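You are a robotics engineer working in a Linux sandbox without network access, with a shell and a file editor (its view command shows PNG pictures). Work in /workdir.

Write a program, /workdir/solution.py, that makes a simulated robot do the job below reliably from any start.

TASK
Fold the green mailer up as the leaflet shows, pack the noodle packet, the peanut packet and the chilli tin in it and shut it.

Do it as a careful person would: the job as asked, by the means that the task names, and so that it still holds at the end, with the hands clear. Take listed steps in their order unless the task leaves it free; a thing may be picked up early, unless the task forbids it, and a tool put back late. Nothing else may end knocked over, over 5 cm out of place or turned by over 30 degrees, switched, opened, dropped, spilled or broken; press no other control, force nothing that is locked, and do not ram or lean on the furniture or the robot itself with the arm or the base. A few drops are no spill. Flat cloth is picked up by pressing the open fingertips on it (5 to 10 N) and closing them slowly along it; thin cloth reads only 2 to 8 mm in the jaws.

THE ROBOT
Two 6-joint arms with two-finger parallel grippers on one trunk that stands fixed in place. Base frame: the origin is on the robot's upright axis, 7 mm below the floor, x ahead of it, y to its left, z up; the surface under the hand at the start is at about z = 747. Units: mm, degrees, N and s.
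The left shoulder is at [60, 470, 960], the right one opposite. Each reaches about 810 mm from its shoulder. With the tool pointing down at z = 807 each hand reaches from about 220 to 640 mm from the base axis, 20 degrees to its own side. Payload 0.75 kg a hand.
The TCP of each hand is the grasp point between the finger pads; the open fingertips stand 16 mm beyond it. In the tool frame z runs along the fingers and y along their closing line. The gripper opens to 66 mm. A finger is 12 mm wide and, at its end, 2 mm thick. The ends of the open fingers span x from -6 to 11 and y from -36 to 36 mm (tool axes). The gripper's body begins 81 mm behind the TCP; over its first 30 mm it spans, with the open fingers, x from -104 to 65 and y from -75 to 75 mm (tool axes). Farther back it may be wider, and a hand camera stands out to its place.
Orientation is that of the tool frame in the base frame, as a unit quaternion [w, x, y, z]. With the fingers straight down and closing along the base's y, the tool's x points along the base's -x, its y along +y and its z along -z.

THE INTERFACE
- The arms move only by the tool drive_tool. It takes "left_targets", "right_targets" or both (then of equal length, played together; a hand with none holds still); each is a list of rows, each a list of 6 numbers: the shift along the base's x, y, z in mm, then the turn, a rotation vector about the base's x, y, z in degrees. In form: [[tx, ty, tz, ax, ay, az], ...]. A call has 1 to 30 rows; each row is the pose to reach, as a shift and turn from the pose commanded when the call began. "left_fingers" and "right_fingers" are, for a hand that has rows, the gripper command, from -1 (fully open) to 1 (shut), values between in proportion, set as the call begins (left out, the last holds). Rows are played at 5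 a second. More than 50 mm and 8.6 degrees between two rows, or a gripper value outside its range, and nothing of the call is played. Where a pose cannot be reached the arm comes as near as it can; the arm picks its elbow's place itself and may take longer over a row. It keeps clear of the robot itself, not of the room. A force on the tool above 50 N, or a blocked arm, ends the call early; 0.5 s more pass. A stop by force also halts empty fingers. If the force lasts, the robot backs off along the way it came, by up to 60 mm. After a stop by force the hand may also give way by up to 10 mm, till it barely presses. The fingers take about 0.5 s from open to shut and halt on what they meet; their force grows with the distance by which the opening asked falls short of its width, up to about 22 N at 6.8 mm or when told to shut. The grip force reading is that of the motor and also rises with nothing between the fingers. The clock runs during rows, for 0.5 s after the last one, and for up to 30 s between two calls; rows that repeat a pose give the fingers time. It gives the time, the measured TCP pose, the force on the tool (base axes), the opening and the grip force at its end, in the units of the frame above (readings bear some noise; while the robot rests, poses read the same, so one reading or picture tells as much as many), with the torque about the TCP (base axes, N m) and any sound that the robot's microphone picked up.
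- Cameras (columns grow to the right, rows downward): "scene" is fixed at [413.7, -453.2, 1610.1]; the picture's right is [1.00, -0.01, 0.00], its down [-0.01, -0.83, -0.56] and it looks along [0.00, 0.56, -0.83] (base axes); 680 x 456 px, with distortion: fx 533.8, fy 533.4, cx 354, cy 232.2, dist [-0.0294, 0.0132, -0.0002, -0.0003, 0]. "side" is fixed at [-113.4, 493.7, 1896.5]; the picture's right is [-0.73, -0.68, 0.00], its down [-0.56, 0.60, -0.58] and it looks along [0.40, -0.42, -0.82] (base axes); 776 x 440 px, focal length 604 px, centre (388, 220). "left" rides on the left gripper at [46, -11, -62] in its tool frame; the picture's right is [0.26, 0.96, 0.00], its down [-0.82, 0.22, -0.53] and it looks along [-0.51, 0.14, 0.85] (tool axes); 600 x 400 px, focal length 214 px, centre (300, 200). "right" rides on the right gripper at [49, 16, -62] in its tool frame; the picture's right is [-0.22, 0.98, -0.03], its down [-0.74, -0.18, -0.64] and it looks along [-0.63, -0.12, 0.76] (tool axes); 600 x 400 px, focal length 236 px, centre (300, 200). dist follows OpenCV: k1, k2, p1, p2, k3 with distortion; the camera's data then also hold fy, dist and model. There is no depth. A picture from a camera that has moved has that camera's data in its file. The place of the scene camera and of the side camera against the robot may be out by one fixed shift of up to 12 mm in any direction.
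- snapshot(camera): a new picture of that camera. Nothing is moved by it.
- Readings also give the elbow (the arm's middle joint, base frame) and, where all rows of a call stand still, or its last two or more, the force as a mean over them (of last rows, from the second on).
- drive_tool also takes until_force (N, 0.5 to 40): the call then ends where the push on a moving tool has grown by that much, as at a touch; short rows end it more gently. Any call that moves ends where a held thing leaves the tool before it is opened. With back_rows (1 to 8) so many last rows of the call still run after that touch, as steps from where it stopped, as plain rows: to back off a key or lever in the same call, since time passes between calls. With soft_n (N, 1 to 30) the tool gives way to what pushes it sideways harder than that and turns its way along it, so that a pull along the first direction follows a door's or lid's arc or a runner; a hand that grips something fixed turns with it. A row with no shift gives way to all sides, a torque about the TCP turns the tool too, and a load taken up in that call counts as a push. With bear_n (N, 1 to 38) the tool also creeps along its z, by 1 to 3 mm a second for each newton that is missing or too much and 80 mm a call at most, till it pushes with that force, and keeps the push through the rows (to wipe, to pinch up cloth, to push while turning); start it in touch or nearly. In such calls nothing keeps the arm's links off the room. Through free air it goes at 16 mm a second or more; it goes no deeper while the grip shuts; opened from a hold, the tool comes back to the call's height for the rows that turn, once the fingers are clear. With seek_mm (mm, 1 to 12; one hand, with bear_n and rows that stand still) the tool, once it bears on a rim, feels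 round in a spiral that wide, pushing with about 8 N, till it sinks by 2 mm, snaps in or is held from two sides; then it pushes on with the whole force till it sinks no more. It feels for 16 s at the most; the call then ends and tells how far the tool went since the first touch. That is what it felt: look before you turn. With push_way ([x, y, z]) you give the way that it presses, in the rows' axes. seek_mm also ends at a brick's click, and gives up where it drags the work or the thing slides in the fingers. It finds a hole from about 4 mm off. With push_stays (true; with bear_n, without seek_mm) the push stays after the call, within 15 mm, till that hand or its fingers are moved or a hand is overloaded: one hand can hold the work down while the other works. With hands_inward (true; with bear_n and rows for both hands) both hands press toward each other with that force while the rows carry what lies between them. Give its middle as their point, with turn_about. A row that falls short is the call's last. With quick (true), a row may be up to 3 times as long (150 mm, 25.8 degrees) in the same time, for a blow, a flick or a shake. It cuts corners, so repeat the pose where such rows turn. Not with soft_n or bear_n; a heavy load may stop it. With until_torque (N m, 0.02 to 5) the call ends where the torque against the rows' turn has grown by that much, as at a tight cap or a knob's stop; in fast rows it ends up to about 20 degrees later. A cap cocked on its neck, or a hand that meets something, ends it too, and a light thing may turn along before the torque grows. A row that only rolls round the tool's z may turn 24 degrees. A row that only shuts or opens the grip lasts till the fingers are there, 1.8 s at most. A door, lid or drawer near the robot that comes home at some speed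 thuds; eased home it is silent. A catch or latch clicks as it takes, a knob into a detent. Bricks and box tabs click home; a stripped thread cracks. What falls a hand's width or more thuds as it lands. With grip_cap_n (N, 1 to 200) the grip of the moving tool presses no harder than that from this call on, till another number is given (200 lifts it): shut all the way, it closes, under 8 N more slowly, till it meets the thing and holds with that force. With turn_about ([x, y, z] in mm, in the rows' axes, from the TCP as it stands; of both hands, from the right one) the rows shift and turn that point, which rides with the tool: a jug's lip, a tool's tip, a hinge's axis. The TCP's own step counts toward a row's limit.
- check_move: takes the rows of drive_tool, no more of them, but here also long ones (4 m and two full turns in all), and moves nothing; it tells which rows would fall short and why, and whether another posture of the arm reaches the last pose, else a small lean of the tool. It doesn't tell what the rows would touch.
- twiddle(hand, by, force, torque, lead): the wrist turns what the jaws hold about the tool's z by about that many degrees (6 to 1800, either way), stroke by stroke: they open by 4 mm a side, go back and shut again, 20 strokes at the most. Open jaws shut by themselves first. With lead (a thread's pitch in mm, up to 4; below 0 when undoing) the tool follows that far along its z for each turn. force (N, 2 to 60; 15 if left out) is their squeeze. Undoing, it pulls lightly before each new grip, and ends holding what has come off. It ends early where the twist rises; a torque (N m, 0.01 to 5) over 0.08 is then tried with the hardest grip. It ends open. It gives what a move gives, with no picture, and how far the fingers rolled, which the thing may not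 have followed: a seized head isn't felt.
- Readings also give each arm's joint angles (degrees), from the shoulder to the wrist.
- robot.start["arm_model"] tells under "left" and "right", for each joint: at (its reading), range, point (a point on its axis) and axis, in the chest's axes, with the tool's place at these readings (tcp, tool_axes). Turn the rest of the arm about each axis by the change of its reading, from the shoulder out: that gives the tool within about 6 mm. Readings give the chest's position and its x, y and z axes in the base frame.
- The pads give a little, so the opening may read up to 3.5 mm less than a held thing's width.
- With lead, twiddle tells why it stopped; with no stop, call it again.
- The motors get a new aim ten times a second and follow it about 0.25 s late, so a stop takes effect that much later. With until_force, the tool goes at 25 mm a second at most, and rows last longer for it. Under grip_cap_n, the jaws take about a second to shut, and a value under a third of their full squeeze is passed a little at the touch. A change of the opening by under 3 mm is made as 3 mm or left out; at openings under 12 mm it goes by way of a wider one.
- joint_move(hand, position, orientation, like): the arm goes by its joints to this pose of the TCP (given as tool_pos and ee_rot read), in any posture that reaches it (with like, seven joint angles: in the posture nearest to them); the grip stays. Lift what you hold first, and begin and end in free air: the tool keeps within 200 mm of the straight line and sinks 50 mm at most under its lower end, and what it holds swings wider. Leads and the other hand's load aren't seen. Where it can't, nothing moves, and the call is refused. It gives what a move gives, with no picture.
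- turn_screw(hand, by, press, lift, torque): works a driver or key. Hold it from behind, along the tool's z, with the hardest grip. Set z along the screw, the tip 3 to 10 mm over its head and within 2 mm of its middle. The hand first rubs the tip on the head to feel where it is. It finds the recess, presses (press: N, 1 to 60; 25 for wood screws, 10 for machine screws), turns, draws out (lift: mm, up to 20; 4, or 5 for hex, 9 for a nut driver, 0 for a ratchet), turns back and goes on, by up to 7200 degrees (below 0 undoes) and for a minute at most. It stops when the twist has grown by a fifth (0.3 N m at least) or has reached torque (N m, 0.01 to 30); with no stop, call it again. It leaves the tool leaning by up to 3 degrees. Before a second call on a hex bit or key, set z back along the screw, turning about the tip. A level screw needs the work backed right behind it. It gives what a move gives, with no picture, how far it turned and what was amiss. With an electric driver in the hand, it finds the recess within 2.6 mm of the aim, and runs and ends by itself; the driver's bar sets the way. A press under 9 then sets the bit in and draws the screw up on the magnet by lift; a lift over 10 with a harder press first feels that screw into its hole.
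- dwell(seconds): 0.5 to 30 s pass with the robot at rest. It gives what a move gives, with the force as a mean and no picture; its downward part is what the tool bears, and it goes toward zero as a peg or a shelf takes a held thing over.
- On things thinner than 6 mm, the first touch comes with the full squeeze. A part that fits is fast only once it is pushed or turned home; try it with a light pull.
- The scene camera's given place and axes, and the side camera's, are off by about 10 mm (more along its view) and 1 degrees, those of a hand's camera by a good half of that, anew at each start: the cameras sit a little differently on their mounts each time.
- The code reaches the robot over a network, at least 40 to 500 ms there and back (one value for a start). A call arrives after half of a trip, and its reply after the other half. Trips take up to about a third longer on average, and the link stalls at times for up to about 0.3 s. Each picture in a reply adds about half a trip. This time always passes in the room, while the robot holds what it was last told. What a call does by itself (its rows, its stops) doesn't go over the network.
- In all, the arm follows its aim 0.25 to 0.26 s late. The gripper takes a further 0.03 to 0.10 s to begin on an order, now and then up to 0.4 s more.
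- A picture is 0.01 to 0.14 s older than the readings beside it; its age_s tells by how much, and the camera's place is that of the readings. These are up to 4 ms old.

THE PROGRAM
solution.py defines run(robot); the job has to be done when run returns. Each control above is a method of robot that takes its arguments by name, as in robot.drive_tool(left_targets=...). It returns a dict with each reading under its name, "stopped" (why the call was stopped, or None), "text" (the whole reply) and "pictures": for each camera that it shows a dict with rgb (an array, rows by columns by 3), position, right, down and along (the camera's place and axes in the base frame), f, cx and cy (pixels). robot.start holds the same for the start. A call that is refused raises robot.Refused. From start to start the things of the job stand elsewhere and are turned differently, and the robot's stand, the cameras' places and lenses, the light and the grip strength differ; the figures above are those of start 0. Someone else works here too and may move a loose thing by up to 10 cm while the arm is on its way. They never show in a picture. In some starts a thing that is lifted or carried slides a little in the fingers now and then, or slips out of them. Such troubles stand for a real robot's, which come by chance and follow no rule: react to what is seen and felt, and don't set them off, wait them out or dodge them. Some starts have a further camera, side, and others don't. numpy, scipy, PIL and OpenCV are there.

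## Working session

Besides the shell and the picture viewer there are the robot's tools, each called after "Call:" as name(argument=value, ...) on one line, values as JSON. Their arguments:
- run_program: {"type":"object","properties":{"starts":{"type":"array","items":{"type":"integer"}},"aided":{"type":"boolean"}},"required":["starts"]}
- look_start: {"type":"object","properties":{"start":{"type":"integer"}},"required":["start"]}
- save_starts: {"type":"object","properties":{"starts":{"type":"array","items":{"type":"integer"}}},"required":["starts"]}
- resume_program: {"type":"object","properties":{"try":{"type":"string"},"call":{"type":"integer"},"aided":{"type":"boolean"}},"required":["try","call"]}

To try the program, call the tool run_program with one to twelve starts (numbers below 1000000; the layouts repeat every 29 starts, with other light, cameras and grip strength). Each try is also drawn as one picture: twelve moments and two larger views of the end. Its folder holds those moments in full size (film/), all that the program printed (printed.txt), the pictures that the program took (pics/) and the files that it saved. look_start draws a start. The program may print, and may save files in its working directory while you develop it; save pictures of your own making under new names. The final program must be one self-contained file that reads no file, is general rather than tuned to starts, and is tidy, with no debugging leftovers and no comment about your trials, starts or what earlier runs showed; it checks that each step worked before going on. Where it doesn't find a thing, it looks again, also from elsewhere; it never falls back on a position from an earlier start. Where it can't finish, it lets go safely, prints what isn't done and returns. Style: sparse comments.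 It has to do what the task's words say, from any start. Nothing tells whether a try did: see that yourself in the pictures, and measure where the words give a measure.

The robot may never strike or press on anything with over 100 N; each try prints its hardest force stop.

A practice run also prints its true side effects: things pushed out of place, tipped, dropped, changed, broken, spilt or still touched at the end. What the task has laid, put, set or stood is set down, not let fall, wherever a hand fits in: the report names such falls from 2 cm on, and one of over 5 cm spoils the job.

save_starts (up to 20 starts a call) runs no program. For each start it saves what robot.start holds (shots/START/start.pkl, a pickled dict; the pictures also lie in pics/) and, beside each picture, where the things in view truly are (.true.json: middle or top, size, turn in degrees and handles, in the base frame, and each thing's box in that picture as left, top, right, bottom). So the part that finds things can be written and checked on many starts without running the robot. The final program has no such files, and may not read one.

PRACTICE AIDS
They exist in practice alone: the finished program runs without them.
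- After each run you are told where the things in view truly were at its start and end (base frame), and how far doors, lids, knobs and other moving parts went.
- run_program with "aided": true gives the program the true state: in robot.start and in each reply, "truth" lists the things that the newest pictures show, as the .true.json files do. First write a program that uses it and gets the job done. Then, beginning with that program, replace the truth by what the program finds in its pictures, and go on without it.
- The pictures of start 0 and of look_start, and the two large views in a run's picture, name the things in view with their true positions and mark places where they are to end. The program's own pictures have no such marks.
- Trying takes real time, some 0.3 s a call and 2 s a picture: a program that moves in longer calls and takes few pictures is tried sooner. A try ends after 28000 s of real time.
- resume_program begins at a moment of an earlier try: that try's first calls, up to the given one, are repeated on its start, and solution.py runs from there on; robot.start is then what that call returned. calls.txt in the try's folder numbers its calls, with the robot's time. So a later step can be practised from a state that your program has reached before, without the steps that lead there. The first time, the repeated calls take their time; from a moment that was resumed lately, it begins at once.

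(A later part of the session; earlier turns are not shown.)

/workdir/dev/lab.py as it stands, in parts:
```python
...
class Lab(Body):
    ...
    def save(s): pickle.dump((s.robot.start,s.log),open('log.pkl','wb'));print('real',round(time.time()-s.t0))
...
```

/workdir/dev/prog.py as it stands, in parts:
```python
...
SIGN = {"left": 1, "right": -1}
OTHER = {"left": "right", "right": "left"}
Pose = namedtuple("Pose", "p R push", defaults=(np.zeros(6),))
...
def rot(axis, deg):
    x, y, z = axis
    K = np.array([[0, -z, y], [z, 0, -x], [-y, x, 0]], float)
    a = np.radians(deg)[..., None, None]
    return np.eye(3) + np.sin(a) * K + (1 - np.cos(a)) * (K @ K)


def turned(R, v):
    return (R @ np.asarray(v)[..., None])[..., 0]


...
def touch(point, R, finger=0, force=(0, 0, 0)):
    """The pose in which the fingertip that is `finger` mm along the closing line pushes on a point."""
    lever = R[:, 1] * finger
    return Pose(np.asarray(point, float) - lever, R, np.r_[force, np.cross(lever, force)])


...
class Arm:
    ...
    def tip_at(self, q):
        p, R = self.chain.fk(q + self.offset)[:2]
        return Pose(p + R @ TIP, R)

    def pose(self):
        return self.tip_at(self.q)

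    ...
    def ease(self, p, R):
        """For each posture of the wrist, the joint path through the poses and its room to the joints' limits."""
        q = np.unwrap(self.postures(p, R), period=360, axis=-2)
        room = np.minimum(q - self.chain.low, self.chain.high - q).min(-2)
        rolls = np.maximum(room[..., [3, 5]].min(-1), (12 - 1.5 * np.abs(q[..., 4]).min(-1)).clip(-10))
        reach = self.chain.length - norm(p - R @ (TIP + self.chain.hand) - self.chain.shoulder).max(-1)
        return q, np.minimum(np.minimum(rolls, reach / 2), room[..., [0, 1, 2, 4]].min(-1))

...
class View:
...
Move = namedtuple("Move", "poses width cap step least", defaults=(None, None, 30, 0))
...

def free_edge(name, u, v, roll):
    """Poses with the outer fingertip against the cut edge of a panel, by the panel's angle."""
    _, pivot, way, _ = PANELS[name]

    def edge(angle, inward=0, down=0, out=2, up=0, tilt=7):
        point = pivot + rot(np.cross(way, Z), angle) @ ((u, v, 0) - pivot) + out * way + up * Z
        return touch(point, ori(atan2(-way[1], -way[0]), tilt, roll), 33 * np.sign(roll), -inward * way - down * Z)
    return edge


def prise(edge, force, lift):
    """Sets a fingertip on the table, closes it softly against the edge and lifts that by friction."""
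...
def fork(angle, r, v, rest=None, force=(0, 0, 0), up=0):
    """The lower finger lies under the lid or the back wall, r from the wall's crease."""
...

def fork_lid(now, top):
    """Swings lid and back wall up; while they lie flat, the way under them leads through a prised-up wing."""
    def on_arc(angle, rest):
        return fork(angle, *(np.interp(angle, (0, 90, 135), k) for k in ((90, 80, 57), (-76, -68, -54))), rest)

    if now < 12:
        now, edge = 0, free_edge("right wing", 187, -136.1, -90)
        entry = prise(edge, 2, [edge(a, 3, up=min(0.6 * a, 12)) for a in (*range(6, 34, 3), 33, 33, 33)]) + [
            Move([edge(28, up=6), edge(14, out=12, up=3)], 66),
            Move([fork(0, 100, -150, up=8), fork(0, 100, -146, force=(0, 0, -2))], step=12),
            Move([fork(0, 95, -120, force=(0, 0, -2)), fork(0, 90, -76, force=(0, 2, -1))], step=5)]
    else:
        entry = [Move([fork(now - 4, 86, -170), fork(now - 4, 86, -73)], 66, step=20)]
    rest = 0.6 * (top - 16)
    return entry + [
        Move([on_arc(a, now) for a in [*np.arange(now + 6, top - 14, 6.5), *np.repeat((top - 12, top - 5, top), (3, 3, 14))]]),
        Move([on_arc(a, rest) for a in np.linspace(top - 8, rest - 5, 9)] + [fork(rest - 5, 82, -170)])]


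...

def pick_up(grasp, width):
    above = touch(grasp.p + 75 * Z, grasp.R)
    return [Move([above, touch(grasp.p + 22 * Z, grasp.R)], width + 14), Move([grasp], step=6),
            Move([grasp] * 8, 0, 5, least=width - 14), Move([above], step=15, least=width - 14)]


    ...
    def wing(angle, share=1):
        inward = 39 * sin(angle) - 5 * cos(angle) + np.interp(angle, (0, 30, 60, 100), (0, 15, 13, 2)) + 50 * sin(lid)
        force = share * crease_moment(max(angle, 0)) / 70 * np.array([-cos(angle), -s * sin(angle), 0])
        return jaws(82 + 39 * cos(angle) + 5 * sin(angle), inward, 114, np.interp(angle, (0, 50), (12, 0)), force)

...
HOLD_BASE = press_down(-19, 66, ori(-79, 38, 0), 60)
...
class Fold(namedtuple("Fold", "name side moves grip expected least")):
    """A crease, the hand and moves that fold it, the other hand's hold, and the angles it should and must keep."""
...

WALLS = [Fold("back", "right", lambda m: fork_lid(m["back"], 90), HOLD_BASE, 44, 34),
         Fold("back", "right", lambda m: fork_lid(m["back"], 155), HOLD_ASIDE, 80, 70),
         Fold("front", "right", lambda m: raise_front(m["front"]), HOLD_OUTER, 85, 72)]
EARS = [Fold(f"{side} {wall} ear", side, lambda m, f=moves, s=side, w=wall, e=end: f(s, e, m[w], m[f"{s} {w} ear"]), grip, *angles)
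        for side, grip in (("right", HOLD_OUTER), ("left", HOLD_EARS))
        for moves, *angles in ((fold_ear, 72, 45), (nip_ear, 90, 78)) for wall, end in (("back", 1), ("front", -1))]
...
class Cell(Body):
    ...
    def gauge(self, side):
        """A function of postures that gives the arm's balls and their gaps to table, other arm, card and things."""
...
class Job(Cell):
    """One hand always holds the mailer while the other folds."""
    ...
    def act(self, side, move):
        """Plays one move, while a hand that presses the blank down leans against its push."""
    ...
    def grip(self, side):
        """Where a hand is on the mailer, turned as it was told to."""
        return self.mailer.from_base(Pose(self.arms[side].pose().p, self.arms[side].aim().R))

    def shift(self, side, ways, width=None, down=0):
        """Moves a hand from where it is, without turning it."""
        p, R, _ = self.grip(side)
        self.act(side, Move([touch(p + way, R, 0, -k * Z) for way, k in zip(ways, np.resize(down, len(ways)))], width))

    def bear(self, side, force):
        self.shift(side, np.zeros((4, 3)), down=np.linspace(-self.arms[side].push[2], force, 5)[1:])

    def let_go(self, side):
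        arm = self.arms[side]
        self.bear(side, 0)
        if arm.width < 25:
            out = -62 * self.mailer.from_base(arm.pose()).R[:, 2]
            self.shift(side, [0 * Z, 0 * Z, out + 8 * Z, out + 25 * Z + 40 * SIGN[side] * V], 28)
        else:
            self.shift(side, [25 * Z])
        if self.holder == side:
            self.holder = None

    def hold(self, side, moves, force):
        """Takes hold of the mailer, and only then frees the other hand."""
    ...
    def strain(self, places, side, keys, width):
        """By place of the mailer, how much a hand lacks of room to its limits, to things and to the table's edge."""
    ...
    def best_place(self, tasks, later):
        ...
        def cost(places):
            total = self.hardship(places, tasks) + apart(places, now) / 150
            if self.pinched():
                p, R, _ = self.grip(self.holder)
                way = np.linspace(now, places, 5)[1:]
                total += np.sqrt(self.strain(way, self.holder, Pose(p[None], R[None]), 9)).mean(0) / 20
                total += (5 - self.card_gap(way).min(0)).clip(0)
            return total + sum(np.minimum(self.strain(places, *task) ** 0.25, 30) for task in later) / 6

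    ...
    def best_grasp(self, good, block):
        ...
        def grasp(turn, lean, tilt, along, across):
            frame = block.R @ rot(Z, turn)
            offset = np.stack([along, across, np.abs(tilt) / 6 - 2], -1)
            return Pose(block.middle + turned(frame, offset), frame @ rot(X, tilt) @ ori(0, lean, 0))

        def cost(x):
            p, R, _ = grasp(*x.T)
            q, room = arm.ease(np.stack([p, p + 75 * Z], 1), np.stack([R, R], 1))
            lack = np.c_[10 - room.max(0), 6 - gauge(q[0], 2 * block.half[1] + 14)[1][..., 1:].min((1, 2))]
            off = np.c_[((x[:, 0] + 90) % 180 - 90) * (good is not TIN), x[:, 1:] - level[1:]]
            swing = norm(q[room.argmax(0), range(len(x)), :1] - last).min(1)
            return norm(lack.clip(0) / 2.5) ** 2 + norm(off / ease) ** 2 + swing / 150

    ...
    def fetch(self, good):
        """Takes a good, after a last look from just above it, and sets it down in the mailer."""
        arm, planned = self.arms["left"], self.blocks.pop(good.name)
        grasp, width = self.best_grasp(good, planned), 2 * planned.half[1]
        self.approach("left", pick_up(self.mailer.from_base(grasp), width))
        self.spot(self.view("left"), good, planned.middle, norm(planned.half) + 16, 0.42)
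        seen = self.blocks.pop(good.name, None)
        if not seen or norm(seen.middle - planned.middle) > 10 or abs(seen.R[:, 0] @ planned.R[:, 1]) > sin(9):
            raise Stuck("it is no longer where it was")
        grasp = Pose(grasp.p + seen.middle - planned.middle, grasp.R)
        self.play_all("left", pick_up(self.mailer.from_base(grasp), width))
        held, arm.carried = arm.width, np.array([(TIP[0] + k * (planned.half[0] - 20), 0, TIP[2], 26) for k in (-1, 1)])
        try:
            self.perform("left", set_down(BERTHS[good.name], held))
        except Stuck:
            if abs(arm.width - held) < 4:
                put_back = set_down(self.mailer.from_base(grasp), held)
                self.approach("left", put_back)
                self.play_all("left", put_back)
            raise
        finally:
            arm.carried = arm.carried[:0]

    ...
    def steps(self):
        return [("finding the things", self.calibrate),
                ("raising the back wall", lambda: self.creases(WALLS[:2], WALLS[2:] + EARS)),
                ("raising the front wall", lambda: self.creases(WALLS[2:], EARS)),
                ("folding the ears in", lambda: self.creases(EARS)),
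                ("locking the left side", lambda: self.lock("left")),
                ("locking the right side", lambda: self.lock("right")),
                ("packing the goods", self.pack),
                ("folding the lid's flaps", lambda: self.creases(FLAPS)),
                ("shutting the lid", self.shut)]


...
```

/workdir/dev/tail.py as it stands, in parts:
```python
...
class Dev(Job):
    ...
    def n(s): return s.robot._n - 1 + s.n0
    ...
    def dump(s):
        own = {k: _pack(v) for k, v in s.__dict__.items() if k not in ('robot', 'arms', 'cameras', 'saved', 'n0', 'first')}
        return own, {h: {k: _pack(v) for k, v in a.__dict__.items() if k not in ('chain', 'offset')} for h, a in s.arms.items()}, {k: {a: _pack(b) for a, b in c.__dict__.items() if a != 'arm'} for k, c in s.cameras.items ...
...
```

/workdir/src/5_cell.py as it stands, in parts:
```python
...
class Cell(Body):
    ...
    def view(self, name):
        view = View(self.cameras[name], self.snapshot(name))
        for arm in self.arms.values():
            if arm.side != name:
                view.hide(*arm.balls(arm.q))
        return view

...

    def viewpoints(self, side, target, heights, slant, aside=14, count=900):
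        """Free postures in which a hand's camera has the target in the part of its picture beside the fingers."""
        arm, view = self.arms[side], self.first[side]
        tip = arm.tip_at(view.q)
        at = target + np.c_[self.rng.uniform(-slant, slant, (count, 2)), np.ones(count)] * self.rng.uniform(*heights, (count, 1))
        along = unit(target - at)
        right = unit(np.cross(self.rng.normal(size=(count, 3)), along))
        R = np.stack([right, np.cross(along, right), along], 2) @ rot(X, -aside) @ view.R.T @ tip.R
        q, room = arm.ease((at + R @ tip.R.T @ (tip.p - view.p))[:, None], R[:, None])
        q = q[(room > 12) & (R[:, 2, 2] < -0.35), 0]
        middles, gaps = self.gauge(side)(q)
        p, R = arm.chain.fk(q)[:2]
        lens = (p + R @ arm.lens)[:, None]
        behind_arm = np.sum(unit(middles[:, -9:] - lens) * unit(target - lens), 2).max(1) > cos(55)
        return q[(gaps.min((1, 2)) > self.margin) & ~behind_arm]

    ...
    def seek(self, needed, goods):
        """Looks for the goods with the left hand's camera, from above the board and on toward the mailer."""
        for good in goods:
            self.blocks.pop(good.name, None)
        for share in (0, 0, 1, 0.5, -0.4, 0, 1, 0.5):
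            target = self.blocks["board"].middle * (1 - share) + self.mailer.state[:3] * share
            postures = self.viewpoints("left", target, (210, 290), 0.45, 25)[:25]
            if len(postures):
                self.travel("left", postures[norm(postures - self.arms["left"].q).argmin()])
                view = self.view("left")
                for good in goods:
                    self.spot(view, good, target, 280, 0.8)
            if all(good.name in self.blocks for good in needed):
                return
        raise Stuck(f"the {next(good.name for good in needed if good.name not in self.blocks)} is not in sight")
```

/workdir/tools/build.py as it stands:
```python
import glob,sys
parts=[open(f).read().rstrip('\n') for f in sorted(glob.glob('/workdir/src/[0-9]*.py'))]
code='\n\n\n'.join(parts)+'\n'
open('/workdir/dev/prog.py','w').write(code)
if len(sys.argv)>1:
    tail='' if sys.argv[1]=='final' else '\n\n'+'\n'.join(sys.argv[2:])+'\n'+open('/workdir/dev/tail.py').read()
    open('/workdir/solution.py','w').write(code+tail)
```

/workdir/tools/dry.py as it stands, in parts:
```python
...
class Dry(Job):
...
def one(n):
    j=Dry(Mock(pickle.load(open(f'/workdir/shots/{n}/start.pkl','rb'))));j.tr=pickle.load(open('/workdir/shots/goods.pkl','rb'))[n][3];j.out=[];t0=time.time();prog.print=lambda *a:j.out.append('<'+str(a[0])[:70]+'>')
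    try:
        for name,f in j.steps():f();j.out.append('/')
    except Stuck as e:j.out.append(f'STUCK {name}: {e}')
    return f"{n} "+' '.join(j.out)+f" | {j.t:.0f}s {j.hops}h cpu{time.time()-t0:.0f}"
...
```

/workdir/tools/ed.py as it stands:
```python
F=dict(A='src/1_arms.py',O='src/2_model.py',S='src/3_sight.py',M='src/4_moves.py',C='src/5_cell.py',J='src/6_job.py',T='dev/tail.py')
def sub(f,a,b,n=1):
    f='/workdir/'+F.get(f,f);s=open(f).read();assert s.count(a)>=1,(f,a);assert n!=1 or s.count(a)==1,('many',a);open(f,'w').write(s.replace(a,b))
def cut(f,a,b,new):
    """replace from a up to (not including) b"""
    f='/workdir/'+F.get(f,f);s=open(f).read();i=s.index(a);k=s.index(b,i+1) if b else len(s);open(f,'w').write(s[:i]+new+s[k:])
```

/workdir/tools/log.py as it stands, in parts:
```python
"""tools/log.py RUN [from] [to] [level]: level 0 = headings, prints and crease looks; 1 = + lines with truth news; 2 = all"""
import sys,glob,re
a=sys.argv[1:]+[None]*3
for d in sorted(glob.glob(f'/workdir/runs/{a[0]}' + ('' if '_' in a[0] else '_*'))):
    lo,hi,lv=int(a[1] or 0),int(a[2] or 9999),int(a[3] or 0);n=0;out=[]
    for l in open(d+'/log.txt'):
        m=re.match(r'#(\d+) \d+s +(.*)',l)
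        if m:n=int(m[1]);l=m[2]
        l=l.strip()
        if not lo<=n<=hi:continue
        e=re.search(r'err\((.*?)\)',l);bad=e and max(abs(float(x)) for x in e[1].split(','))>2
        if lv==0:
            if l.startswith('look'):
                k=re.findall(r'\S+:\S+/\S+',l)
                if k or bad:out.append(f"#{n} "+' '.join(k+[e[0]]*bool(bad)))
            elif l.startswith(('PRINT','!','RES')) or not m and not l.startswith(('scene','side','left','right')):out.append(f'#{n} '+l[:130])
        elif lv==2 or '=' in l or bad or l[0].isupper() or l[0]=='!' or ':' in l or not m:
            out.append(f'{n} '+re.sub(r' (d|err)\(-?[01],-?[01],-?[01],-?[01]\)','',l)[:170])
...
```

```bash
cd /workdir && python3 tools/log.py 135_start9 62 100 2; python3 tools/log.py 135_start6 55 90 2
```

```text
135_start9 62 spot chilli (500,174,756) 1.10 err(6,5,0,76)
62 spot peanut (424,172,756) 0.86 err(8,4,0,2)
62 spot noodle (330,172,756) 1.22 err(6,2,-1,0)
62 CAL bias 7.2 1.1 -0.6 0.3
62 scene 6.4 -10.9 -6.2 0.2 -0.8 -0.5
62 right -0.8 -0.0 -0.0 2.1 -2.0 1.2 2.4 -0.7 2.7 0.8 -0.1 0.0
62 left -0.3 0.0 0.0 -0.1 -1.3 0.7 -0.7 1.9 -7.1 0.6 0.1 0.0
62 side -14.6 -4.8 -11.2 0.2 -0.2 0.1
62 STEP 1 raising the back wall
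62 CREASE back
64 go2 l(-20,65,33) e(-1,-1,3) L(2,-1,-3) w66
67 look (357,-168,740,-23)
68 l(-18,65,9) e(1,-1,3) L(-1,1,0) w60
69 l(-19,66,6) e(-1,0,-3) L(1,-1,-26) w60
72 look (357,-168,740,-23)
73 go1 r(186,-108,44) e(-1,0,0) L(0,0,0) w66
74 r(186,-107,4) e(-1,0,-0) L(-1,-1,-1) w66
75 r(188,-110,5) e(1,-4,-2) L(1,5,1) w54 Rwing=2
76 r(186,-109,4) e(-1,-2,-0) L(-2,-1,-1) w66
77 r(188,-108,3) e(1,-3,-1) L(-1,3,-4) w57
78 r(186,-95,46) e(-1,2,0) L(0,2,1) w48 Rwing=50
79 r(188,-113,20) e(1,0,0) L(2,1,-2) w66 Rwing=22
80 r(160,-132,29) e(1,-2,1) L(1,2,-5) w65
81 !  stopped in row 8 (right hand): the force on the tool passed its limit at 62 N (the readings are from after the stop); the commanded pose is now the measured one
81 r(161,-131,29) e(0,0,0) L(0,0,0) w65
81 PRINT folding the back: stopped in row 8 (right hand): the force on the tool passed its limit at 62 N (the readings are from after the stop); the commanded pose is now th
82 r(154,-170,60) e(0,-1,-3) L(-3,-2,4) w66
83 l(-18,65,6) e(0,0,0) L(-1,1,-27) w60
86 go3 r(-190,-174,284) e(0,0,1) L(0,-1,2) w66
89 look (358,-169,740,-23) back:-0/-0
92 go3 r(187,-108,45) e(0,-1,1) L(-2,-1,1) w66
93 r(186,-108,4) e(-1,-1,0) L(-2,-1,0) w66
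94 r(185,-104,7) e(-2,2,-0) L(1,3,0) w48 Rwing=26
95 r(187,-108,4) e(0,-1,-0) L(-1,0,-2) w66 Rwing=23
96 r(184,-104,3) e(-3,2,-1) L(1,2,-5) w52
97 r(181,-93,45) e(-6,4,-0) L(3,4,-1) w22 back=5 Rwing=65
97 PRINT folding the back: the fingers lost their hold
98 r(182,-99,99) e(0,-1,-1) L(-2,-2,3) w66 back=0 Rwing=31
99 l(-19,65,6) e(0,0,0) L(4,-3,-28) w60
135_start6 55 spot chilli (597,-210,749) 0.15 err(29,-406,-8,15)
55 spot peanut (555,118,758) 0.28 err(106,-73,1,-56)
55 spot noodle (613,-362,749) 0.37 err(235,-566,-8,84)
56 go1 l(29,222,163) e(1,0,-0) L(-1,1,1) w66
57 spot chilli (453,205,758) 0.23 err(-115,9,1,15)
57 spot peanut (449,197,758) 1.25 err(0,6,1,0)
57 spot noodle (651,-71,749) 0.52 err(273,-275,-8,39)
58 go1 l(135,514,134) e(0,0,0) L(2,-1,-3) w66
59 spot chilli (563,204,758) 0.97 err(-5,8,1,15)
59 spot peanut (573,236,758) 0.38 err(124,45,1,-68)
59 spot noodle (525,382,749) 0.55 err(147,178,-8,-90)
60 go1 l(93,387,148) e(0,-1,0) L(-4,3,3) w66
61 spot chilli (563,203,758) 1.26 err(-5,7,1,15)
61 spot peanut (449,197,758) 1.07 err(0,6,1,0)
61 spot noodle (475,293,749) 0.50 err(97,89,-8,-63)
62 go1 l(-6,94,187) e(-2,-1,0) L(0,0,2) w66
63 spot chilli (601,-210,749) 0.14 err(33,-406,-8,15)
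63 spot peanut (457,136,758) 0.19 err(8,-55,1,-68)
63 spot noodle (445,62,749) 0.38 err(67,-142,-8,18)
64 go1 l(75,209,167) e(5,3,0) L(0,-1,-3) w66
65 spot chilli (565,201,758) 1.26 err(-3,5,1,15)
65 spot peanut (449,197,758) 0.65 err(0,6,1,0)
65 spot noodle (377,207,758) 1.07 err(-1,3,1,0)
65 CAL bias 2.3 4.3 0.2 0.3
65 scene 3.5 -15.5 14.8 0.0 -1.1 0.1
65 right 0.2 0.2 -0.5 1.2 -0.9 2.8 -0.4 -1.2 2.8 -0.7 0.2 0.3
65 left 0.1 0.2 -0.0 -1.8 0.7 -3.3 2.7 -4.0 -0.7 -0.7 -0.5 -0.2
65 side -0.4 3.9 -4.7 0.2 -0.5 -0.5
65 STEP 1 raising the back wall
65 CREASE back
66 go1 l(-18,66,33) e(1,0,2) L(0,-1,-1) w66
69 look (365,-130,742,3)
70 l(-18,66,7) e(1,0,1) L(1,-3,-0) w60
71 l(-19,66,5) e(-1,0,-2) L(-3,6,-22) w60
74 look (365,-129,742,3)
75 go1 r(186,-106,45) e(-1,1,1) L(0,0,1) w66
76 r(185,-107,4) e(-2,1,-0) L(-1,-1,-2) w66
77 r(186,-108,3) e(-1,-3,-4) L(3,5,0) w53
78 r(187,-110,3) e(0,-3,-1) L(-5,-1,2) w65
79 r(186,-106,3) e(-1,0,-1) L(0,3,-5) w57
80 r(185,-93,46) e(-2,4,1) L(2,3,-0) w34 Rwing=58
81 r(187,-114,23) e(0,0,3) L(0,0,-1) w66 Rwing=26
82 r(160,-132,30) e(1,-3,1) L(3,2,-3) w66
83 r(153,-66,30) e(4,-7,1) L(-2,3,4) w66 Rwing=31
85 r(32,-72,87) e(4,-4,2) L(-2,3,-1) w66 back=86 lid=3 Rwing=26
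86 r(108,-158,71) e(-1,-1,-1) L(1,1,-1) w66 back=42
87 go1 r(-175,-238,310) e(0,1,-0) L(-2,-3,4) w66
90 look (366,-129,742,4) back:42/42
90 CREASE back
```

```bash
cd /workdir && cat src/2_model.py
```

```text
# ---------------------------------------------------------------- the mailer and the room

CARD = 3.2
HALF_U, HALF_V, WALL, LID = 56.5, 93.3, 63.0, 109.2
PLATFORM_X, PLATFORM_Z = 183, 839
LEAFLET_LEAN = 28
TABLE, BOARD, THICK, CLUTTER = 741, 8.5, 17.5, 30
Panel = namedtuple("Panel", "parent pivot way outline")


def dieline():
    """Each panel with a point on its crease, the way it lies from there and its outline on the flat blank."""
    def across(half):
        return half + [(u, -v) for u, v in half[::-1]]

    panels = {
        "base": (None, 0, U, across([(-56.5, 93.3), (56.5, 93.3)])),
        "front": ("base", 56.5, -U, across([(-56.5, 90.5), (-119.4, 90.5), (-119.4, 11), (-111.6, 8), (-108.6, 2)])),
        "back": ("base", 56.5, U, across([(56.5, 90.5), (119.5, 90.5)])),
        "lid": ("back", 119.5, U, across([(119.5, 83), (229.7, 83)])),
        "tuck": ("lid", 228.7, U, across([(228.7, 77.4), (266, 77.4), (276.5, 74.2), (283, 67.7), (286.3, 58)])),
    }
    ear = [(59.5, 90), (58, 138), (61, 142.1), (101.3, 142.4), (115.9, 117), (117.4, 90)]
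    wing = [(122, 82), (124, 93), (132.2, 106.8), (146.6, 121.3), (168.3, 136.1), (203.8, 136.1), (223, 82)]
    for side, s in SIGN.items():
        for name, parent, crease, outline in (
                ("outer", "base", 93.3, [(-58, 93.3), (-58, 157), (58, 157), (58, 93.3)]),
                ("top", side + " outer", 156.3, [(-53.6, 156.3), (-53.6, 163.2), (53.6, 163.2), (53.6, 156.3)]),
                ("inner", side + " top", 163.2, [(-53.6, 163.2), (-50.7, 224.6), (50.7, 224.6), (53.6, 163.2)]),
                ("front ear", "front", 90, [(-u, v) for u, v in ear]),
                ("back ear", "back", 90, ear),
                ("wing", "lid", 82, wing)):
            panels[f"{side} {name}"] = (parent, crease, s * V, [(u, s * v) for u, v in outline])
    return {name: Panel(parent, crease * way, way, np.c_[outline, np.zeros(len(outline))])
            for name, (parent, crease, way, outline) in panels.items()}


PANELS = dieline()
STATE = ["x", "y", "z", "yaw"] + list(PANELS)[1:]


def lineage(name):
    return [name] + lineage(PANELS[name].parent) if name else STATE[:4]


def edge_samples():
    """Points along the panels' edges: the panel's number, the place, the edge's direction and its outward normal."""
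    rows = []
    for i, panel in enumerate(PANELS.values()):
        ends = np.roll(panel.outline, -1, 0)
        up = unit(np.cross(panel.outline, ends).sum(0))
        for a, b in zip(panel.outline, ends):
            n = max(1, int(norm(b - a) / 5))
            rows += [np.r_[i, a + (b - a) * (k + 0.5) / n, unit(b - a), np.cross(unit(b - a), up)] for k in range(n)]
    rows = np.array(rows)
    return rows[:, 0].astype(int), rows[:, 1:4], rows[:, 4:7], rows[:, 7:]


def face_samples():
    rows = []
    for i, panel in enumerate(PANELS.values()):
        outline = panel.outline[:, :2].astype(np.float32)
        grid = product(*(np.arange(a + 5, b, 10.0) for a, b in zip(outline.min(0), outline.max(0))))
        rows += [(i, u, v, 0) for u, v in grid if cv2.pointPolygonTest(outline, (float(u), float(v)), False) > 0]
    rows = np.array(rows)
    return np.r_[rows[:, 0].astype(int), EDGE_PANEL[::2]], np.r_[rows[:, 1:], EDGE_POINT[::2]]


EDGE_PANEL, EDGE_POINT, EDGE_ALONG, EDGE_OUT = edge_samples()
FACE_PANEL, FACE_POINT = face_samples()
MOVED_BY = np.array([[key in lineage(name) for key in STATE] for name in PANELS])


def twist(axis, point):
    """The motion of one degree about a line."""
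    return np.radians(np.concatenate([axis, np.cross(point, axis)], -1))


def slide(way):
    return np.concatenate([0 * way, way], -1)


class Mailer:
    """Where the mailer is and how far each crease is folded."""

    def __init__(self, state):
        self.state = np.r_[state, np.zeros(len(STATE) - len(state))]

    def __getitem__(self, key):
        return self.state[STATE.index(key)]

    def __setitem__(self, key, value):
        self.state[STATE.index(key)] = value

    def fold(self, side, angles):
        for name, angle in angles.items():
            self[f"{side} {name}"] = angle

    def local(self):
        return Mailer(np.r_[0, 0, 0, 0, self.state[4:]])

    def to_base(self, pose):
        R = rot(Z, self["yaw"])
        return Pose(pose.p @ R.T + self.state[:3], R @ pose.R, np.r_[R @ pose.push[:3], R @ pose.push[3:]])

    def from_base(self, pose):
        R = rot(Z, -self["yaw"])
        return Pose(R @ (pose.p - self.state[:3]), R @ pose.R, np.r_[R @ pose.push[:3], R @ pose.push[3:]])

    def holds(self, points):
        return (np.abs((points - self.state[:3]) @ rot(Z, self["yaw"])) < [HALF_U, HALF_V, WALL]).all(-1)

    def frames(self):
        """For each panel the turn and shift that take the flat blank to the base frame."""
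        frames = {"base": (rot(Z, self["yaw"]), self.state[:3])}
        for name, angle in zip(STATE[4:], self.state[4:]):
            parent, pivot, way, _ = PANELS[name]
            R, t = frames[parent]
            folded = R @ rot((way[1], -way[0], 0), angle)
            frames[name] = (folded, t + (R - folded) @ pivot)
        return [np.array(part) for part in zip(*frames.values())]

    def twists(self):
        """How each entry of the state moves the panels that hang on it."""
        R, t = self.frames()
        pivots, ways = (np.array([panel[k] for panel in PANELS.values()]) for k in (1, 2))
        creases = twist(turned(R, np.cross(ways, Z)), turned(R, pivots) + t)
        return np.vstack([slide(np.eye(3)), twist(Z, self.state[:3]), creases[1:]])

    def cloud(self):
        R, t = self.frames()
        return turned(R[FACE_PANEL], FACE_POINT) + t[FACE_PANEL]


class Block(namedtuple("Block", "middle R half")):
    def distance(self, points):
        out = np.abs((points - self.middle) @ self.R) - self.half
        return norm(np.maximum(out, 0)) + np.minimum(out.max(-1), 0)


PLATFORM = Block(np.array([PLATFORM_X - 300, 0, PLATFORM_Z - 30]), np.eye(3), np.array([300, 700, 30]))
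MAST = Block(np.array([-100, 0, 1300]), np.eye(3), np.array([190, 150, 500]))
SPACE = Block(np.array([330, 0, 900]), np.eye(3), np.array([530, 680, 550]))
```

```bash
cd /workdir && cat > /tmp/e.py <<'EOF'
import sys;sys.path.insert(0,'tools')
from ed import *
cut('M','def fork_lid','    rest = 0.6 * (top - 16)','''def prise_wing():
    edge = free_edge("right wing", 187, -136.1, -90)
    lift = [edge(a, 3, up=min(0.6 * a, 12)) for a in (*range(6, 34, 3), 33, 33, 33)]
    return prise(edge, 2, lift) + [Move([edge(28, up=6), edge(20, out=12, up=10), edge(20, out=12, up=50)], 66)]


def fork_lid(now, top):
    """Swings lid and back wall up; while they lie flat, the way under them leads through the prised-up wing."""
    def on_arc(angle, rest):
        return fork(angle, *(np.interp(angle, (0, 90, 135), k) for k in ((90, 80, 57), (-76, -68, -54))), rest)

    if now < 8:
        entry = [Move([fork(0, 100, -175, up=25), fork(0, 100, -150, up=10)], 66, step=12),
                 Move([fork(0, 97, -120, up=7), fork(0, 90, -76, up=5)], step=5)]
    else:
        entry = [Move([fork(now - 4, 86, -170, up=max(0, 20 - now)), fork(now - 4, 86, -73, up=max(0, 15 - now))], 66, step=20)]
''')
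sub('M','WALLS = [Fold("back"','WALLS = [Fold("right wing", "right", lambda m: prise_wing(), HOLD_BASE, 24, 15),\n         Fold("back"')
sub('J','WALLS[:2], WALLS[2:]','WALLS[:3], WALLS[3:]')
sub('J','WALLS[2:], EARS','WALLS[3:], EARS')
# fix 1
sub('C','aside=14, count','aside=(14, 14), count')
sub('C','@ rot(X, -aside) @ view.R.T','@ rot(X, -self.rng.uniform(*aside, count)) @ view.R.T')
cut('C','        for good in goods:\n            self.blocks.pop','            if len(postures):','''        known = [self.blocks.pop(good.name, None) for good in goods]
        board = self.blocks["board"]
        ends = board.half[:2].max() * board.R[:, board.half[:2].argmax()] / 2
        targets = [board.middle + k for k in (0, ends, -ends, (self.mailer.state[:3] - board.middle) / 2)]
        for target in [(known[0] or board).middle, *targets, self.mailer.state[:3]] * 2:
            postures = self.viewpoints("left", target, (210, 290), 0.45, (0, 18))[:25]
''')
cut('M','def pick_up','            Move([grasp] * 8','''def poised(grasp):
    """Where a hand waits before a grasp, with the thing in its camera's sight."""
    return grasp.p + turned(grasp.R, [22, 0, -80])


def pick_up(grasp, width):
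    first, near, above = (touch(p, grasp.R) for p in (poised(grasp), grasp.p + 22 * Z, grasp.p + 75 * Z))
    return [Move([first, near], width + 14), Move([grasp], step=6),
''')
sub('J','''            p, R, _ = grasp(*x.T)
            q, room = arm.ease(np.stack([p, p + 75 * Z], 1), np.stack([R, R], 1))''','''            p, R, _ = pose = grasp(*x.T)
            q, room = arm.ease(np.stack([p, p + 75 * Z, poised(pose)], 1), np.stack([R] * 3, 1))''')
sub('J','planned.middle) > 10 or','planned.middle) > 14 or')
EOF
python3 /tmp/e.py && python3 tools/build.py dev "RESUME=('135_start9',1)" "LAST=1" && grep -n "def seek" -A18 src/5_cell.py
```

```text
248:    def seek(self, needed, goods):
249-        """Looks for the goods with the left hand's camera, from above the board and on toward the mailer."""
250-        known = [self.blocks.pop(good.name, None) for good in goods]
251-        board = self.blocks["board"]
252-        ends = board.half[:2].max() * board.R[:, board.half[:2].argmax()] / 2
253-        targets = [board.middle + k for k in (0, ends, -ends, (self.mailer.state[:3] - board.middle) / 2)]
254-        for target in [(known[0] or board).middle, *targets, self.mailer.state[:3]] * 2:
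255-            postures = self.viewpoints("left", target, (210, 290), 0.45, (0, 18))[:25]
256-            if len(postures):
257-                self.travel("left", postures[norm(postures - self.arms["left"].q).argmin()])
258-                view = self.view("left")
259-                for good in goods:
260-                    self.spot(view, good, target, 280, 0.8)
261-            if all(good.name in self.blocks for good in needed):
262-                return
263-        raise Stuck(f"the {next(good.name for good in needed if good.name not in self.blocks)} is not in sight")
```

Call:
resume_program(try="135_start9", call=62, aided=true)

```text
start 9: the program ran to its end; ended at 221 s after 63 calls; force stops 0; side effects: kit box left side is still touched; picture: runs/136_start9/film.png
truly, at the start (base frame, mm): green mailer middle [350.0, -169.0, 741.0], turned -113.0 degrees; noodle packet middle [324.0, 170.0, 757.0], turned 108.0 degrees; green mailer inside top [354.0, -171.0, 743.0], turned -113.0 degrees; peanut packet middle [416.0, 168.0, 756.0], turned -6.0 degrees; chilli tin middle [494.0, 169.0, 756.0], turned 104.0 degrees; green mailer front wall middle [269.0, -135.0, 741.0], turned to 0.0 degrees (shut 90.0, open 0.0); green mailer left front ear middle [314.0, -29.0, 741.0], turned to -0.0 degrees (shut 90.0, open 0.0); green mailer left outer wall middle [398.0, -54.0, 741.0], turned to -0.0 degrees (shut 90.0, open 0.0); green mailer back wall middle [431.0, -203.0, 741.0], turned to -0.0 degrees (shut 90.0, open 0.0); green mailer right front ear middle [225.0, -241.0, 741.0], turned to -0.0 degrees (shut 90.0, open 0.0); green mailer right outer wall middle [301.0, -284.0, 741.0], turned to -0.0 degrees (shut 90.0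, open 0.0); green mailer left wall top middle [412.0, -22.0, 741.0], turned to 0.0 degrees (shut 90.0, open 0.0); green mailer left back ear middle [474.0, -97.0, 741.0], turned to 0.0 degrees (shut 90.0, open 0.0); green mailer right wall top middle [288.0, -316.0, 741.0], turned to 0.0 degrees (shut 90.0, open 0.0); green mailer right back ear middle [385.0, -309.0, 741.0], turned to 0.0 degrees (shut 90.0, open 0.0); green mailer left inner wall middle [425.0, 10.0, 741.0], turned to 0.0 degrees (shut 90.0, open 0.0)
truly, at the end (base frame, mm): green mailer middle [351.0, -170.0, 741.0], turned -113.0 degrees; noodle packet middle [324.0, 170.0, 757.0], turned 108.0 degrees; green mailer inside top [355.0, -172.0, 743.0], turned -113.0 degrees; peanut packet middle [416.0, 168.0, 756.0], turned -6.0 degrees; chilli tin middle [494.0, 169.0, 756.0], turned 104.0 degrees; green mailer left wall top middle [413.0, -23.0, 741.0], turned to 0.8 degrees (shut 90.0, open 0.0); green mailer left outer wall middle [400.0, -55.0, 741.0], turned to -0.1 degrees (shut 90.0, open 0.0); green mailer left inner wall middle [427.0, 8.0, 742.0], turned to -0.0 degrees (shut 90.0, open 0.0); green mailer left front ear middle [316.0, -31.0, 741.0], turned to 0.4 degrees (shut 90.0, open 0.0); green mailer left back ear middle [454.0, -89.0, 771.0], turned to -4.9 degrees (shut 90.0, open 0.0); green mailer left lid wing middle [467.0, -105.0, 857.0], turned to 0.0 degrees (shut 90.0, open 0.0); green mailer front wall middle [270.0, -136.0, 741.0], turned to 0.0 degrees (shut 90.0, open 0.0); green mailer back wall middle [408.0, -195.0, 772.0], turned to 80.4 degrees (shut 90.0, open 0.0); green mailer lid middle [426.0, -202.0, 856.0], turned to -5.9 degrees (shut 90.0, open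 0.0); small goods board middle [417.0, 183.0, 743.0], turned -88.0 degrees; green mailer tuck flap middle [447.0, -211.0, 936.0], turned to -0.0 degrees (shut 90.0, open 0.0)
truly, parts that move: green mailer front wall turns from 90 (shut) to 0 (open) degrees: 0 at the start, 0 to 0 on the way, 0 at the end; green mailer left front ear turns from 90 (shut) to 0 (open) degrees: -0 at the start, -0 to 0.4 on the way, 0.4 at the end; green mailer left outer wall turns from 90 (shut) to 0 (open) degrees: -0 at the start, -0.1 to -0 on the way, -0.1 at the end; green mailer back wall turns from 90 (shut) to 0 (open) degrees: -0 at the start, -0 to 88.3 on the way, 80.4 at the end; green mailer right front ear turns from 90 (shut) to 0 (open) degrees: -0 at the start, -0 to -0 on the way, 0 at the end; green mailer right outer wall turns from 90 (shut) to 0 (open) degrees: -0 at the start, -0 to -0 on the way, 0 at the end; green mailer left wall top turns from 90 (shut) to 0 (open) degrees: 0 at the start, 0 to 0.8 on the way, 0.8 at the end; green mailer left back ear turns from 90 (shut) to 0 (open) degrees: 0 at the start, -18 to 0 on the way, -4.9 at the end
marks 0:0 1:62 2:125 sim 219 real 220
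```

```bash
cd /workdir && python3 tools/log.py 136 62 130 1
```

```text
136_start9 62 STEP 1 raising the back wall
62 CREASE right wing
78 r(187,-95,46) e(0,2,0) L(0,2,-0) w46 Rwing=52
79 r(188,-113,73) e(1,0,0) L(1,1,-2) w66 Rwing=24
83 look (358,-168,740,-23) Rwing:23/24
83 CREASE back
88 r(155,-69,31) e(6,-10,-3) L(2,8,-0) w66 Rwing=31
90 r(29,-69,86) e(1,-1,1) L(-3,0,-1) w66 back=88 lid=3 Rwing=24
91 r(108,-155,73) e(0,1,0) L(-3,-4,-2) w66 back=42
95 go4 r(-182,-190,276) e(1,0,0) L(-1,0,0) w66 lid=1
98 look (358,-169,740,-22) back:43/42
98 CREASE back
99 l(-17,65,7) e(2,-1,1) L(0,0,-2) w60 M=352,-171,741,-23,0
117 r(-26,-60,32) e(-4,6,10) L(3,14,-36) w66 Lbe=-18 Rbe=-18 lid=-20 Rwing=22
118 r(46,-167,92) e(-1,1,1) L(-3,-5,-0) w66 Lbe=-5 Rbe=-5 Rwing=18
122 go4 r(-154,-151,300) e(0,0,1) L(0,-1,1) w66 back=80 lid=-6
125 look (358,-169,740,-23) back:77/80
125 PRINT marks 0:0 1:62 2:125 sim 219 real 220
```

```bash
cd /workdir && time python3 tools/dry.py 8 4 28 9
```

```text
8 / 3>387,-252,6(1:j1-3 card:boar1) 1>383,-256,4(1:j1-4 card:boar5) 10>394,-262,5 / 10>458,-253,24(1:j14) <folding the front: the right hand does not reach [ 597. -376.  892.]> 2.1>481,-228,42(card:boar3) / 0.1>481,-228,42(0:far-55 card:boar3) <folding the right back ear: the right hand does not reach [ 575. -295.> 0.1>481,-228,42(0:far-55 card:boar3) <folding the right back ear: the right hand does not reach [ 575. -295.> 0.1>481,-228,42(0:far-55 card:boar3) <folding the right back ear: the right hand does not reach [ 575. -295.> 0.1>481,-228,42(0:far-55 card:boar3) <folding the right back ea
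4 / 3>290,-230,-8 10>341,-234,9 / 10>382,-241,7 / 10>356,-239,7 10>315,-270,2(0:j13 0:nood5) 10>398,-243,8(0:j14) 10>287,-284,13 10>391,-241,14 / 10>302,-222,-14(0:j1-14 1:plat5 card:boar2) 10>307,-237,-3 20>307,-142,-8 / 10>310,-143,-5 / 10>368,-119,-40(2:j13) / 0.1>368,-119,-40 10>371,-110,-5 / / | 658s 99h cpu64
28 / 4>400,-182,-2(card:boar2) 1>406,-186,2(card:boar3) -(card:boar3) / 10>458,-190,15(card:boar2) / 10>419,-173,8 10>457,-172,33 10>457,-171,28 / 10>425,-87,18 10>438,-91,24 20>434,-70,11 / / 10>431,-65,-27 / 10>423,-70,-1 / 10>406,-102,-9 / | 681s 112h cpu61
9 / / 10>388,-165,-4 / 10>421,-172,16 / 10>355,-118,-7 / / 10>363,-56,-11 / / / | 629s 122h cpu50
real	2m36.710s
user	4m36.871s
sys	0m2.458s
```

```bash
cd /workdir && ls shots/8 shots/8/pics; python3 - <<'EOF'
from PIL import Image
import glob
ims=[Image.open(glob.glob(f'/workdir/shots/{n}/pics/*scene.png')[0]) for n in (8,4,28,5)]
w,h=ims[0].size
o=Image.new('RGB',(2*w,2*h))
for i,m in enumerate(ims):o.paste(m.resize((w,h)),(i%2*w,i//2*h))
o.save('/workdir/view/a.png')
EOF
```

```text
shots/8:
pics
start.pkl

shots/8/pics:
000_left.json
000_left.png
000_left.true.json
000_right.json
000_right.png
000_right.true.json
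000_scene.json
000_scene.png
000_scene.true.json
000_side.json
000_side.png
000_side.true.json
```

View /workdir/view/a.png

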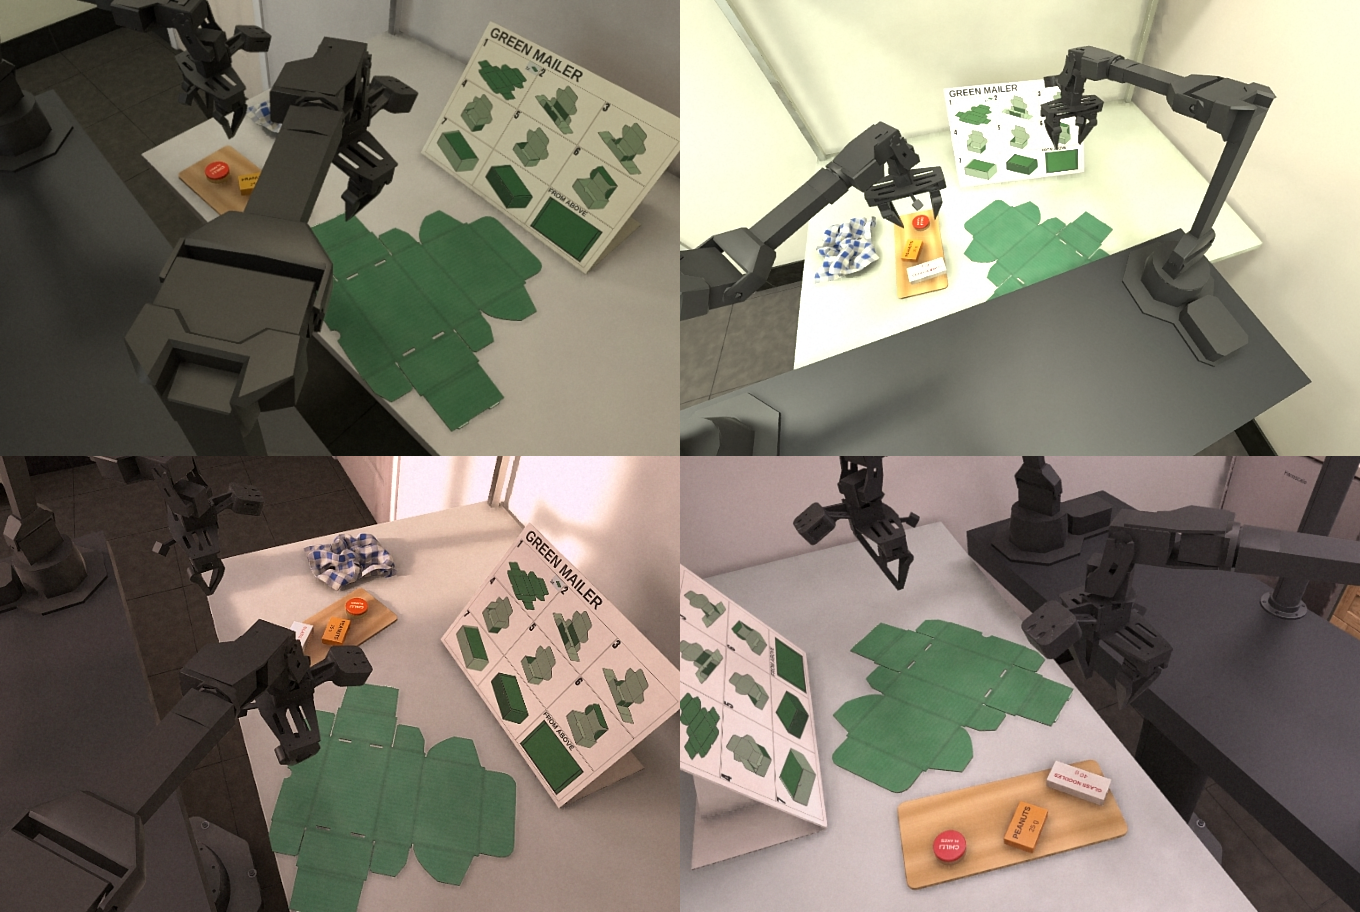

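```bash
cd /workdir && cat > /tmp/e.py <<'EOF'
import sys;sys.path.insert(0,'tools')
from ed import *
cut('J','    def let_go','        if self.holder == side:\n            self.holder = None\n\n    def hold','''    def let_go(self, side):
        self.bear(side, 0)
        if self.arms[side].width < 25:
            self.act(side, release(side, self.grip(side)))
        else:
            self.shift(side, [25 * Z])
''')
sub('M','def free_edge','''def release(side, grip):
    out = grip.p - 62 * grip.R[:, 2]
    return Move([touch(p, grip.R) for p in (grip.p, grip.p, out + 8 * Z, out + 25 * Z + 30 * SIGN[side] * V)], 28)


def free_edge''')
sub('J','''                p, R, _ = self.grip(self.holder)
                way = np.linspace(now, places, 5)[1:]
                total += np.sqrt(self.strain(way, self.holder, Pose(p[None], R[None]), 9)).mean(0) / 20
''','''                p, R, _ = self.grip(self.holder)
                way, keys = np.linspace(now, places, 5)[1:], Pose(np.array([p, p - 45 * R[:, 2]]), np.array([R, R]))
                total += np.sqrt(self.strain(way, self.holder, keys, 9)).max(0) / 25
''')
EOF
python3 /tmp/e.py && python3 tools/build.py dev && time python3 tools/dry.py 8 4 5 13 16 21 23 28
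```

```text
8 / 3>387,-252,6(1:j1-3 card:boar1) 1>383,-256,4(1:j1-4 card:boar5) 10>390,-258,5 / 10>457,-254,17(1:j11) / 3>420,-257,16 10>414,-259,22 10>405,-261,14 10>394,-257,9(0:j1-3 0:nood-2 card:boar5) -(0:j11 card:boar5) 10>435,-258,41 10>396,-261,7 / 10>537,-36,6(0:j14) 20>530,-2,3 / / 10>539,39,-8 / 10>540,40,14 10>536,-7,-13 / 10>484,-107,-37 / | 761s 132h cpu92
4 / 3>290,-230,-8 10>300,-237,-2 / 10>379,-245,7 / 10>361,-238,10 10>310,-272,1(0:j12) 10>401,-242,9(0:j14) 10>304,-290,19 10>363,-255,6 / 10>332,-221,-28(0:far-15 1:plat2 card:boar-2) 10>324,-255,1 20>337,-139,-24 / 10>355,-139,-13 / 10>371,-119,-39(2:j12) / 10>380,-115,-3 / / | 648s 93h cpu61
5 / 4>339,-218,8 / 10>384,-228,11 / 10>344,-239,24 10>383,-229,3 10>362,-251,31 10>388,-230,13 / 10>323,-206,-17(0:j1-8 card:boar3) 10>324,-236,0 20>320,-138,-7 / / 10>373,-104,-35 / 10>373,-109,-5 / / | 616s 92h cpu48
13 / 2>398,-193,-0 <folding the right wing: the left arm has no free way> / 10>428,-182,8 / 10>367,-228,9 10>383,-205,3 10>411,-215,21 / 10>350,-166,-6(0:j1-1) 10>382,-176,-13 20>376,-116,-15 / / 10>402,-66,-33 / 10>384,-71,-6 / / | 640s 110h cpu64
16 / 2>324,-213,8 10>384,-219,3 / / 10>312,-240,10 10>415,-217,13 10>332,-243,24 10>362,-229,6 / 10>326,-200,-10(0:j1-9) 10>338,-210,4 20>328,-126,-3 / / 10>372,-90,-25 [p l10 t0] / 10>366,-88,-5 / / | 658s 123h cpu64
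21 / 2>372,-191,7 10>368,-211,2 / 10>431,-196,14 / 10>399,-214,10 10>441,-187,24 10>420,-192,39 10>404,-196,18 / 10>393,-182,-28(0:j1-9 card:boar2) 10>373,-208,3 20>368,-109,-3 / / 10>376,-68,-13 / 10>373,-66,-6 / / | 663s 110h cpu61
23 / 3>397,-190,5(card:boar5) 2>400,-191,9 / / 10>351,-235,6 10>372,-205,-0 10>386,-214,34 10>413,-199,19 / 10>337,-175,-13(0:j1-1) 10>352,-184,-14 20>350,-123,-12 / / 10>389,-76,-37 [c l-10 t-0] / 10>358,-61,-9 <folding the left wing: the left arm has no free way> / / | 682s 130h cpu78
28 / 4>400,-182,-2(card:boar2) 1>406,-186,2(card:boar3) -(card:boar3) / 10>459,-198,12 / 10>422,-192,6(card:boar5) -(card:boar5) -(card:boar5) -(card:boar5) -(card:boar5) 10>456,-165,33 <folding the left back ear: the left arm has no free way> 10>459,-163,29 / 10>429,-86,20 10>441,-79,29 20>427,-73,12 / / 10>428,-62,-23 / 10>415,-64,-2 / 10>412,-87,-14 / | 685s 112h cpu72
real	4m51.522s
user	8m53.407s
sys	0m3.644s
```

```bash
cd /workdir && cat > /tmp/d.py <<'EOF'
import sys;sys.path[:0]=['/workdir/tools','/workdir/dev']
import dry
from dry import *
def route(s,side,goal,direct=True):
    t=time.time()
    try:return Job.route(s,side,goal,direct)
    except Stuck:
        a=s.arms[side];g=s.gauge(side);names=['tab','arm','card']+list(s.blocks)
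        sys.stdout.write(f"{side} {direct} {time.time()-t:.0f}s q{a.q} goal{goal} p{a.pose().p} -> {a.tip_at(goal).p} other {s.arms[OTHER[side]].pose().p} {s.arms[OTHER[side]].q}\n")
        if direct:
          for q in (a.q,goal):
            G=g(q)[1];sys.stdout.write('   '+' '.join(f'{n[:4]}{G[:,i].min():.0f}@{G[:,i].argmin()}' for i,n in enumerate(names))+'\n')
          pickle.dump((side,goal,{h:(b.q,b.width) for h,b in s.arms.items()},s.mailer.state,dict(s.blocks)),open(f'/tmp/route{N}.pkl','wb'))
        raise
Dry.route=route
def go(n):
    global N;N=n;return one(n)
from multiprocessing import Pool
for r in Pool(2).imap(go,[13,23,28]):sys.stdout.write(r[:3]+'\n')
EOF
python3 /tmp/d.py
```

```text
left True 3s q[ 56.  50.  52.  11.  59. -77.] goal[  22.   53.   73.   77.   81. -124.] p[389. -72. 851.] -> [468.  89. 855.] other [ 345. -150.  778.] [ 68.  32. 116. -70.  46. 131.]
   tab80@10 arm17@30 card-17@8 plat147@46 mast108@38 leaf331@7 boar148@10
   tab40@37 arm213@10 card31@10 plat138@46 mast239@46 leaf238@29 boar64@37
left False 3s q[ 56.  50.  52.  11.  59. -77.] goal[  22.   53.   73.   77.   81. -124.] p[389. -72. 851.] -> [468.  89. 855.] other [ 345. -150.  778.] [ 68.  32. 116. -70.  46. 131.]
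left False 3s q[ 56.  50.  52.  11.  59. -77.] goal[  22.   53.   73.   77.   81. -124.] p[389. -72. 851.] -> [468.  89. 855.] other [ 345. -150.  778.] [ 68.  32. 116. -70.  46. 131.]
13 
23 
28 
```

```bash
cd /workdir && ls /tmp/route*.pkl; python3 -u /tmp/d.py | grep -v False
```

```text
/tmp/route13.pkl
/tmp/route23.pkl
/tmp/route28.pkl
left True 3s q[ 32.  21.  80.  13.  81. -20.] goal[ 57.  57.  59.  28.  32. -39.] p[415. 194. 952.] -> [ 379. -127.  775.] other [473.  17. 815.] [ 51.  43.  74.   8.  26. -10.]
   tab171@0 arm109@30 card69@38 plat202@46 mast205@39 leaf355@30 boar196@0 chil218@0 pean194@0 nood190@10
   tab-1@0 arm-25@29 card69@38 plat104@25 mast97@38 leaf276@29 boar94@37 chil143@29 pean119@29 nood119@37
13 
left True 3s q[ 56.  50.  52.  11.  59. -77.] goal[  22.   53.   73.   77.   81. -124.] p[389. -72. 851.] -> [468.  89. 855.] other [ 345. -150.  778.] [ 68.  32. 116. -70.  46. 131.]
   tab80@10 arm17@30 card-17@8 plat147@46 mast108@38 leaf331@7 boar148@10
   tab40@37 arm213@10 card31@10 plat138@46 mast239@46 leaf238@29 boar64@37
23 
left True 3s q[ 50.  53.  66.  40.  32. -61.] goal[ 46.  41.  99. -54. -10.  37.] p[428. -77. 774.] -> [445.  24. 763.] other [ 513. -236.  748.] [ 28.  36. 105.  -0.  13.  -7.]
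   tab-1@0 arm115@30 card-19@23 plat137@46 mast135@38 leaf292@29 boar55@37 chil190@29 pean120@29 nood74@37
   tab-14@10 arm210@10 card24@10 plat145@25 mast153@38 leaf304@0 boar14@0 chil153@29 pean79@7 nood15@5
28 
```

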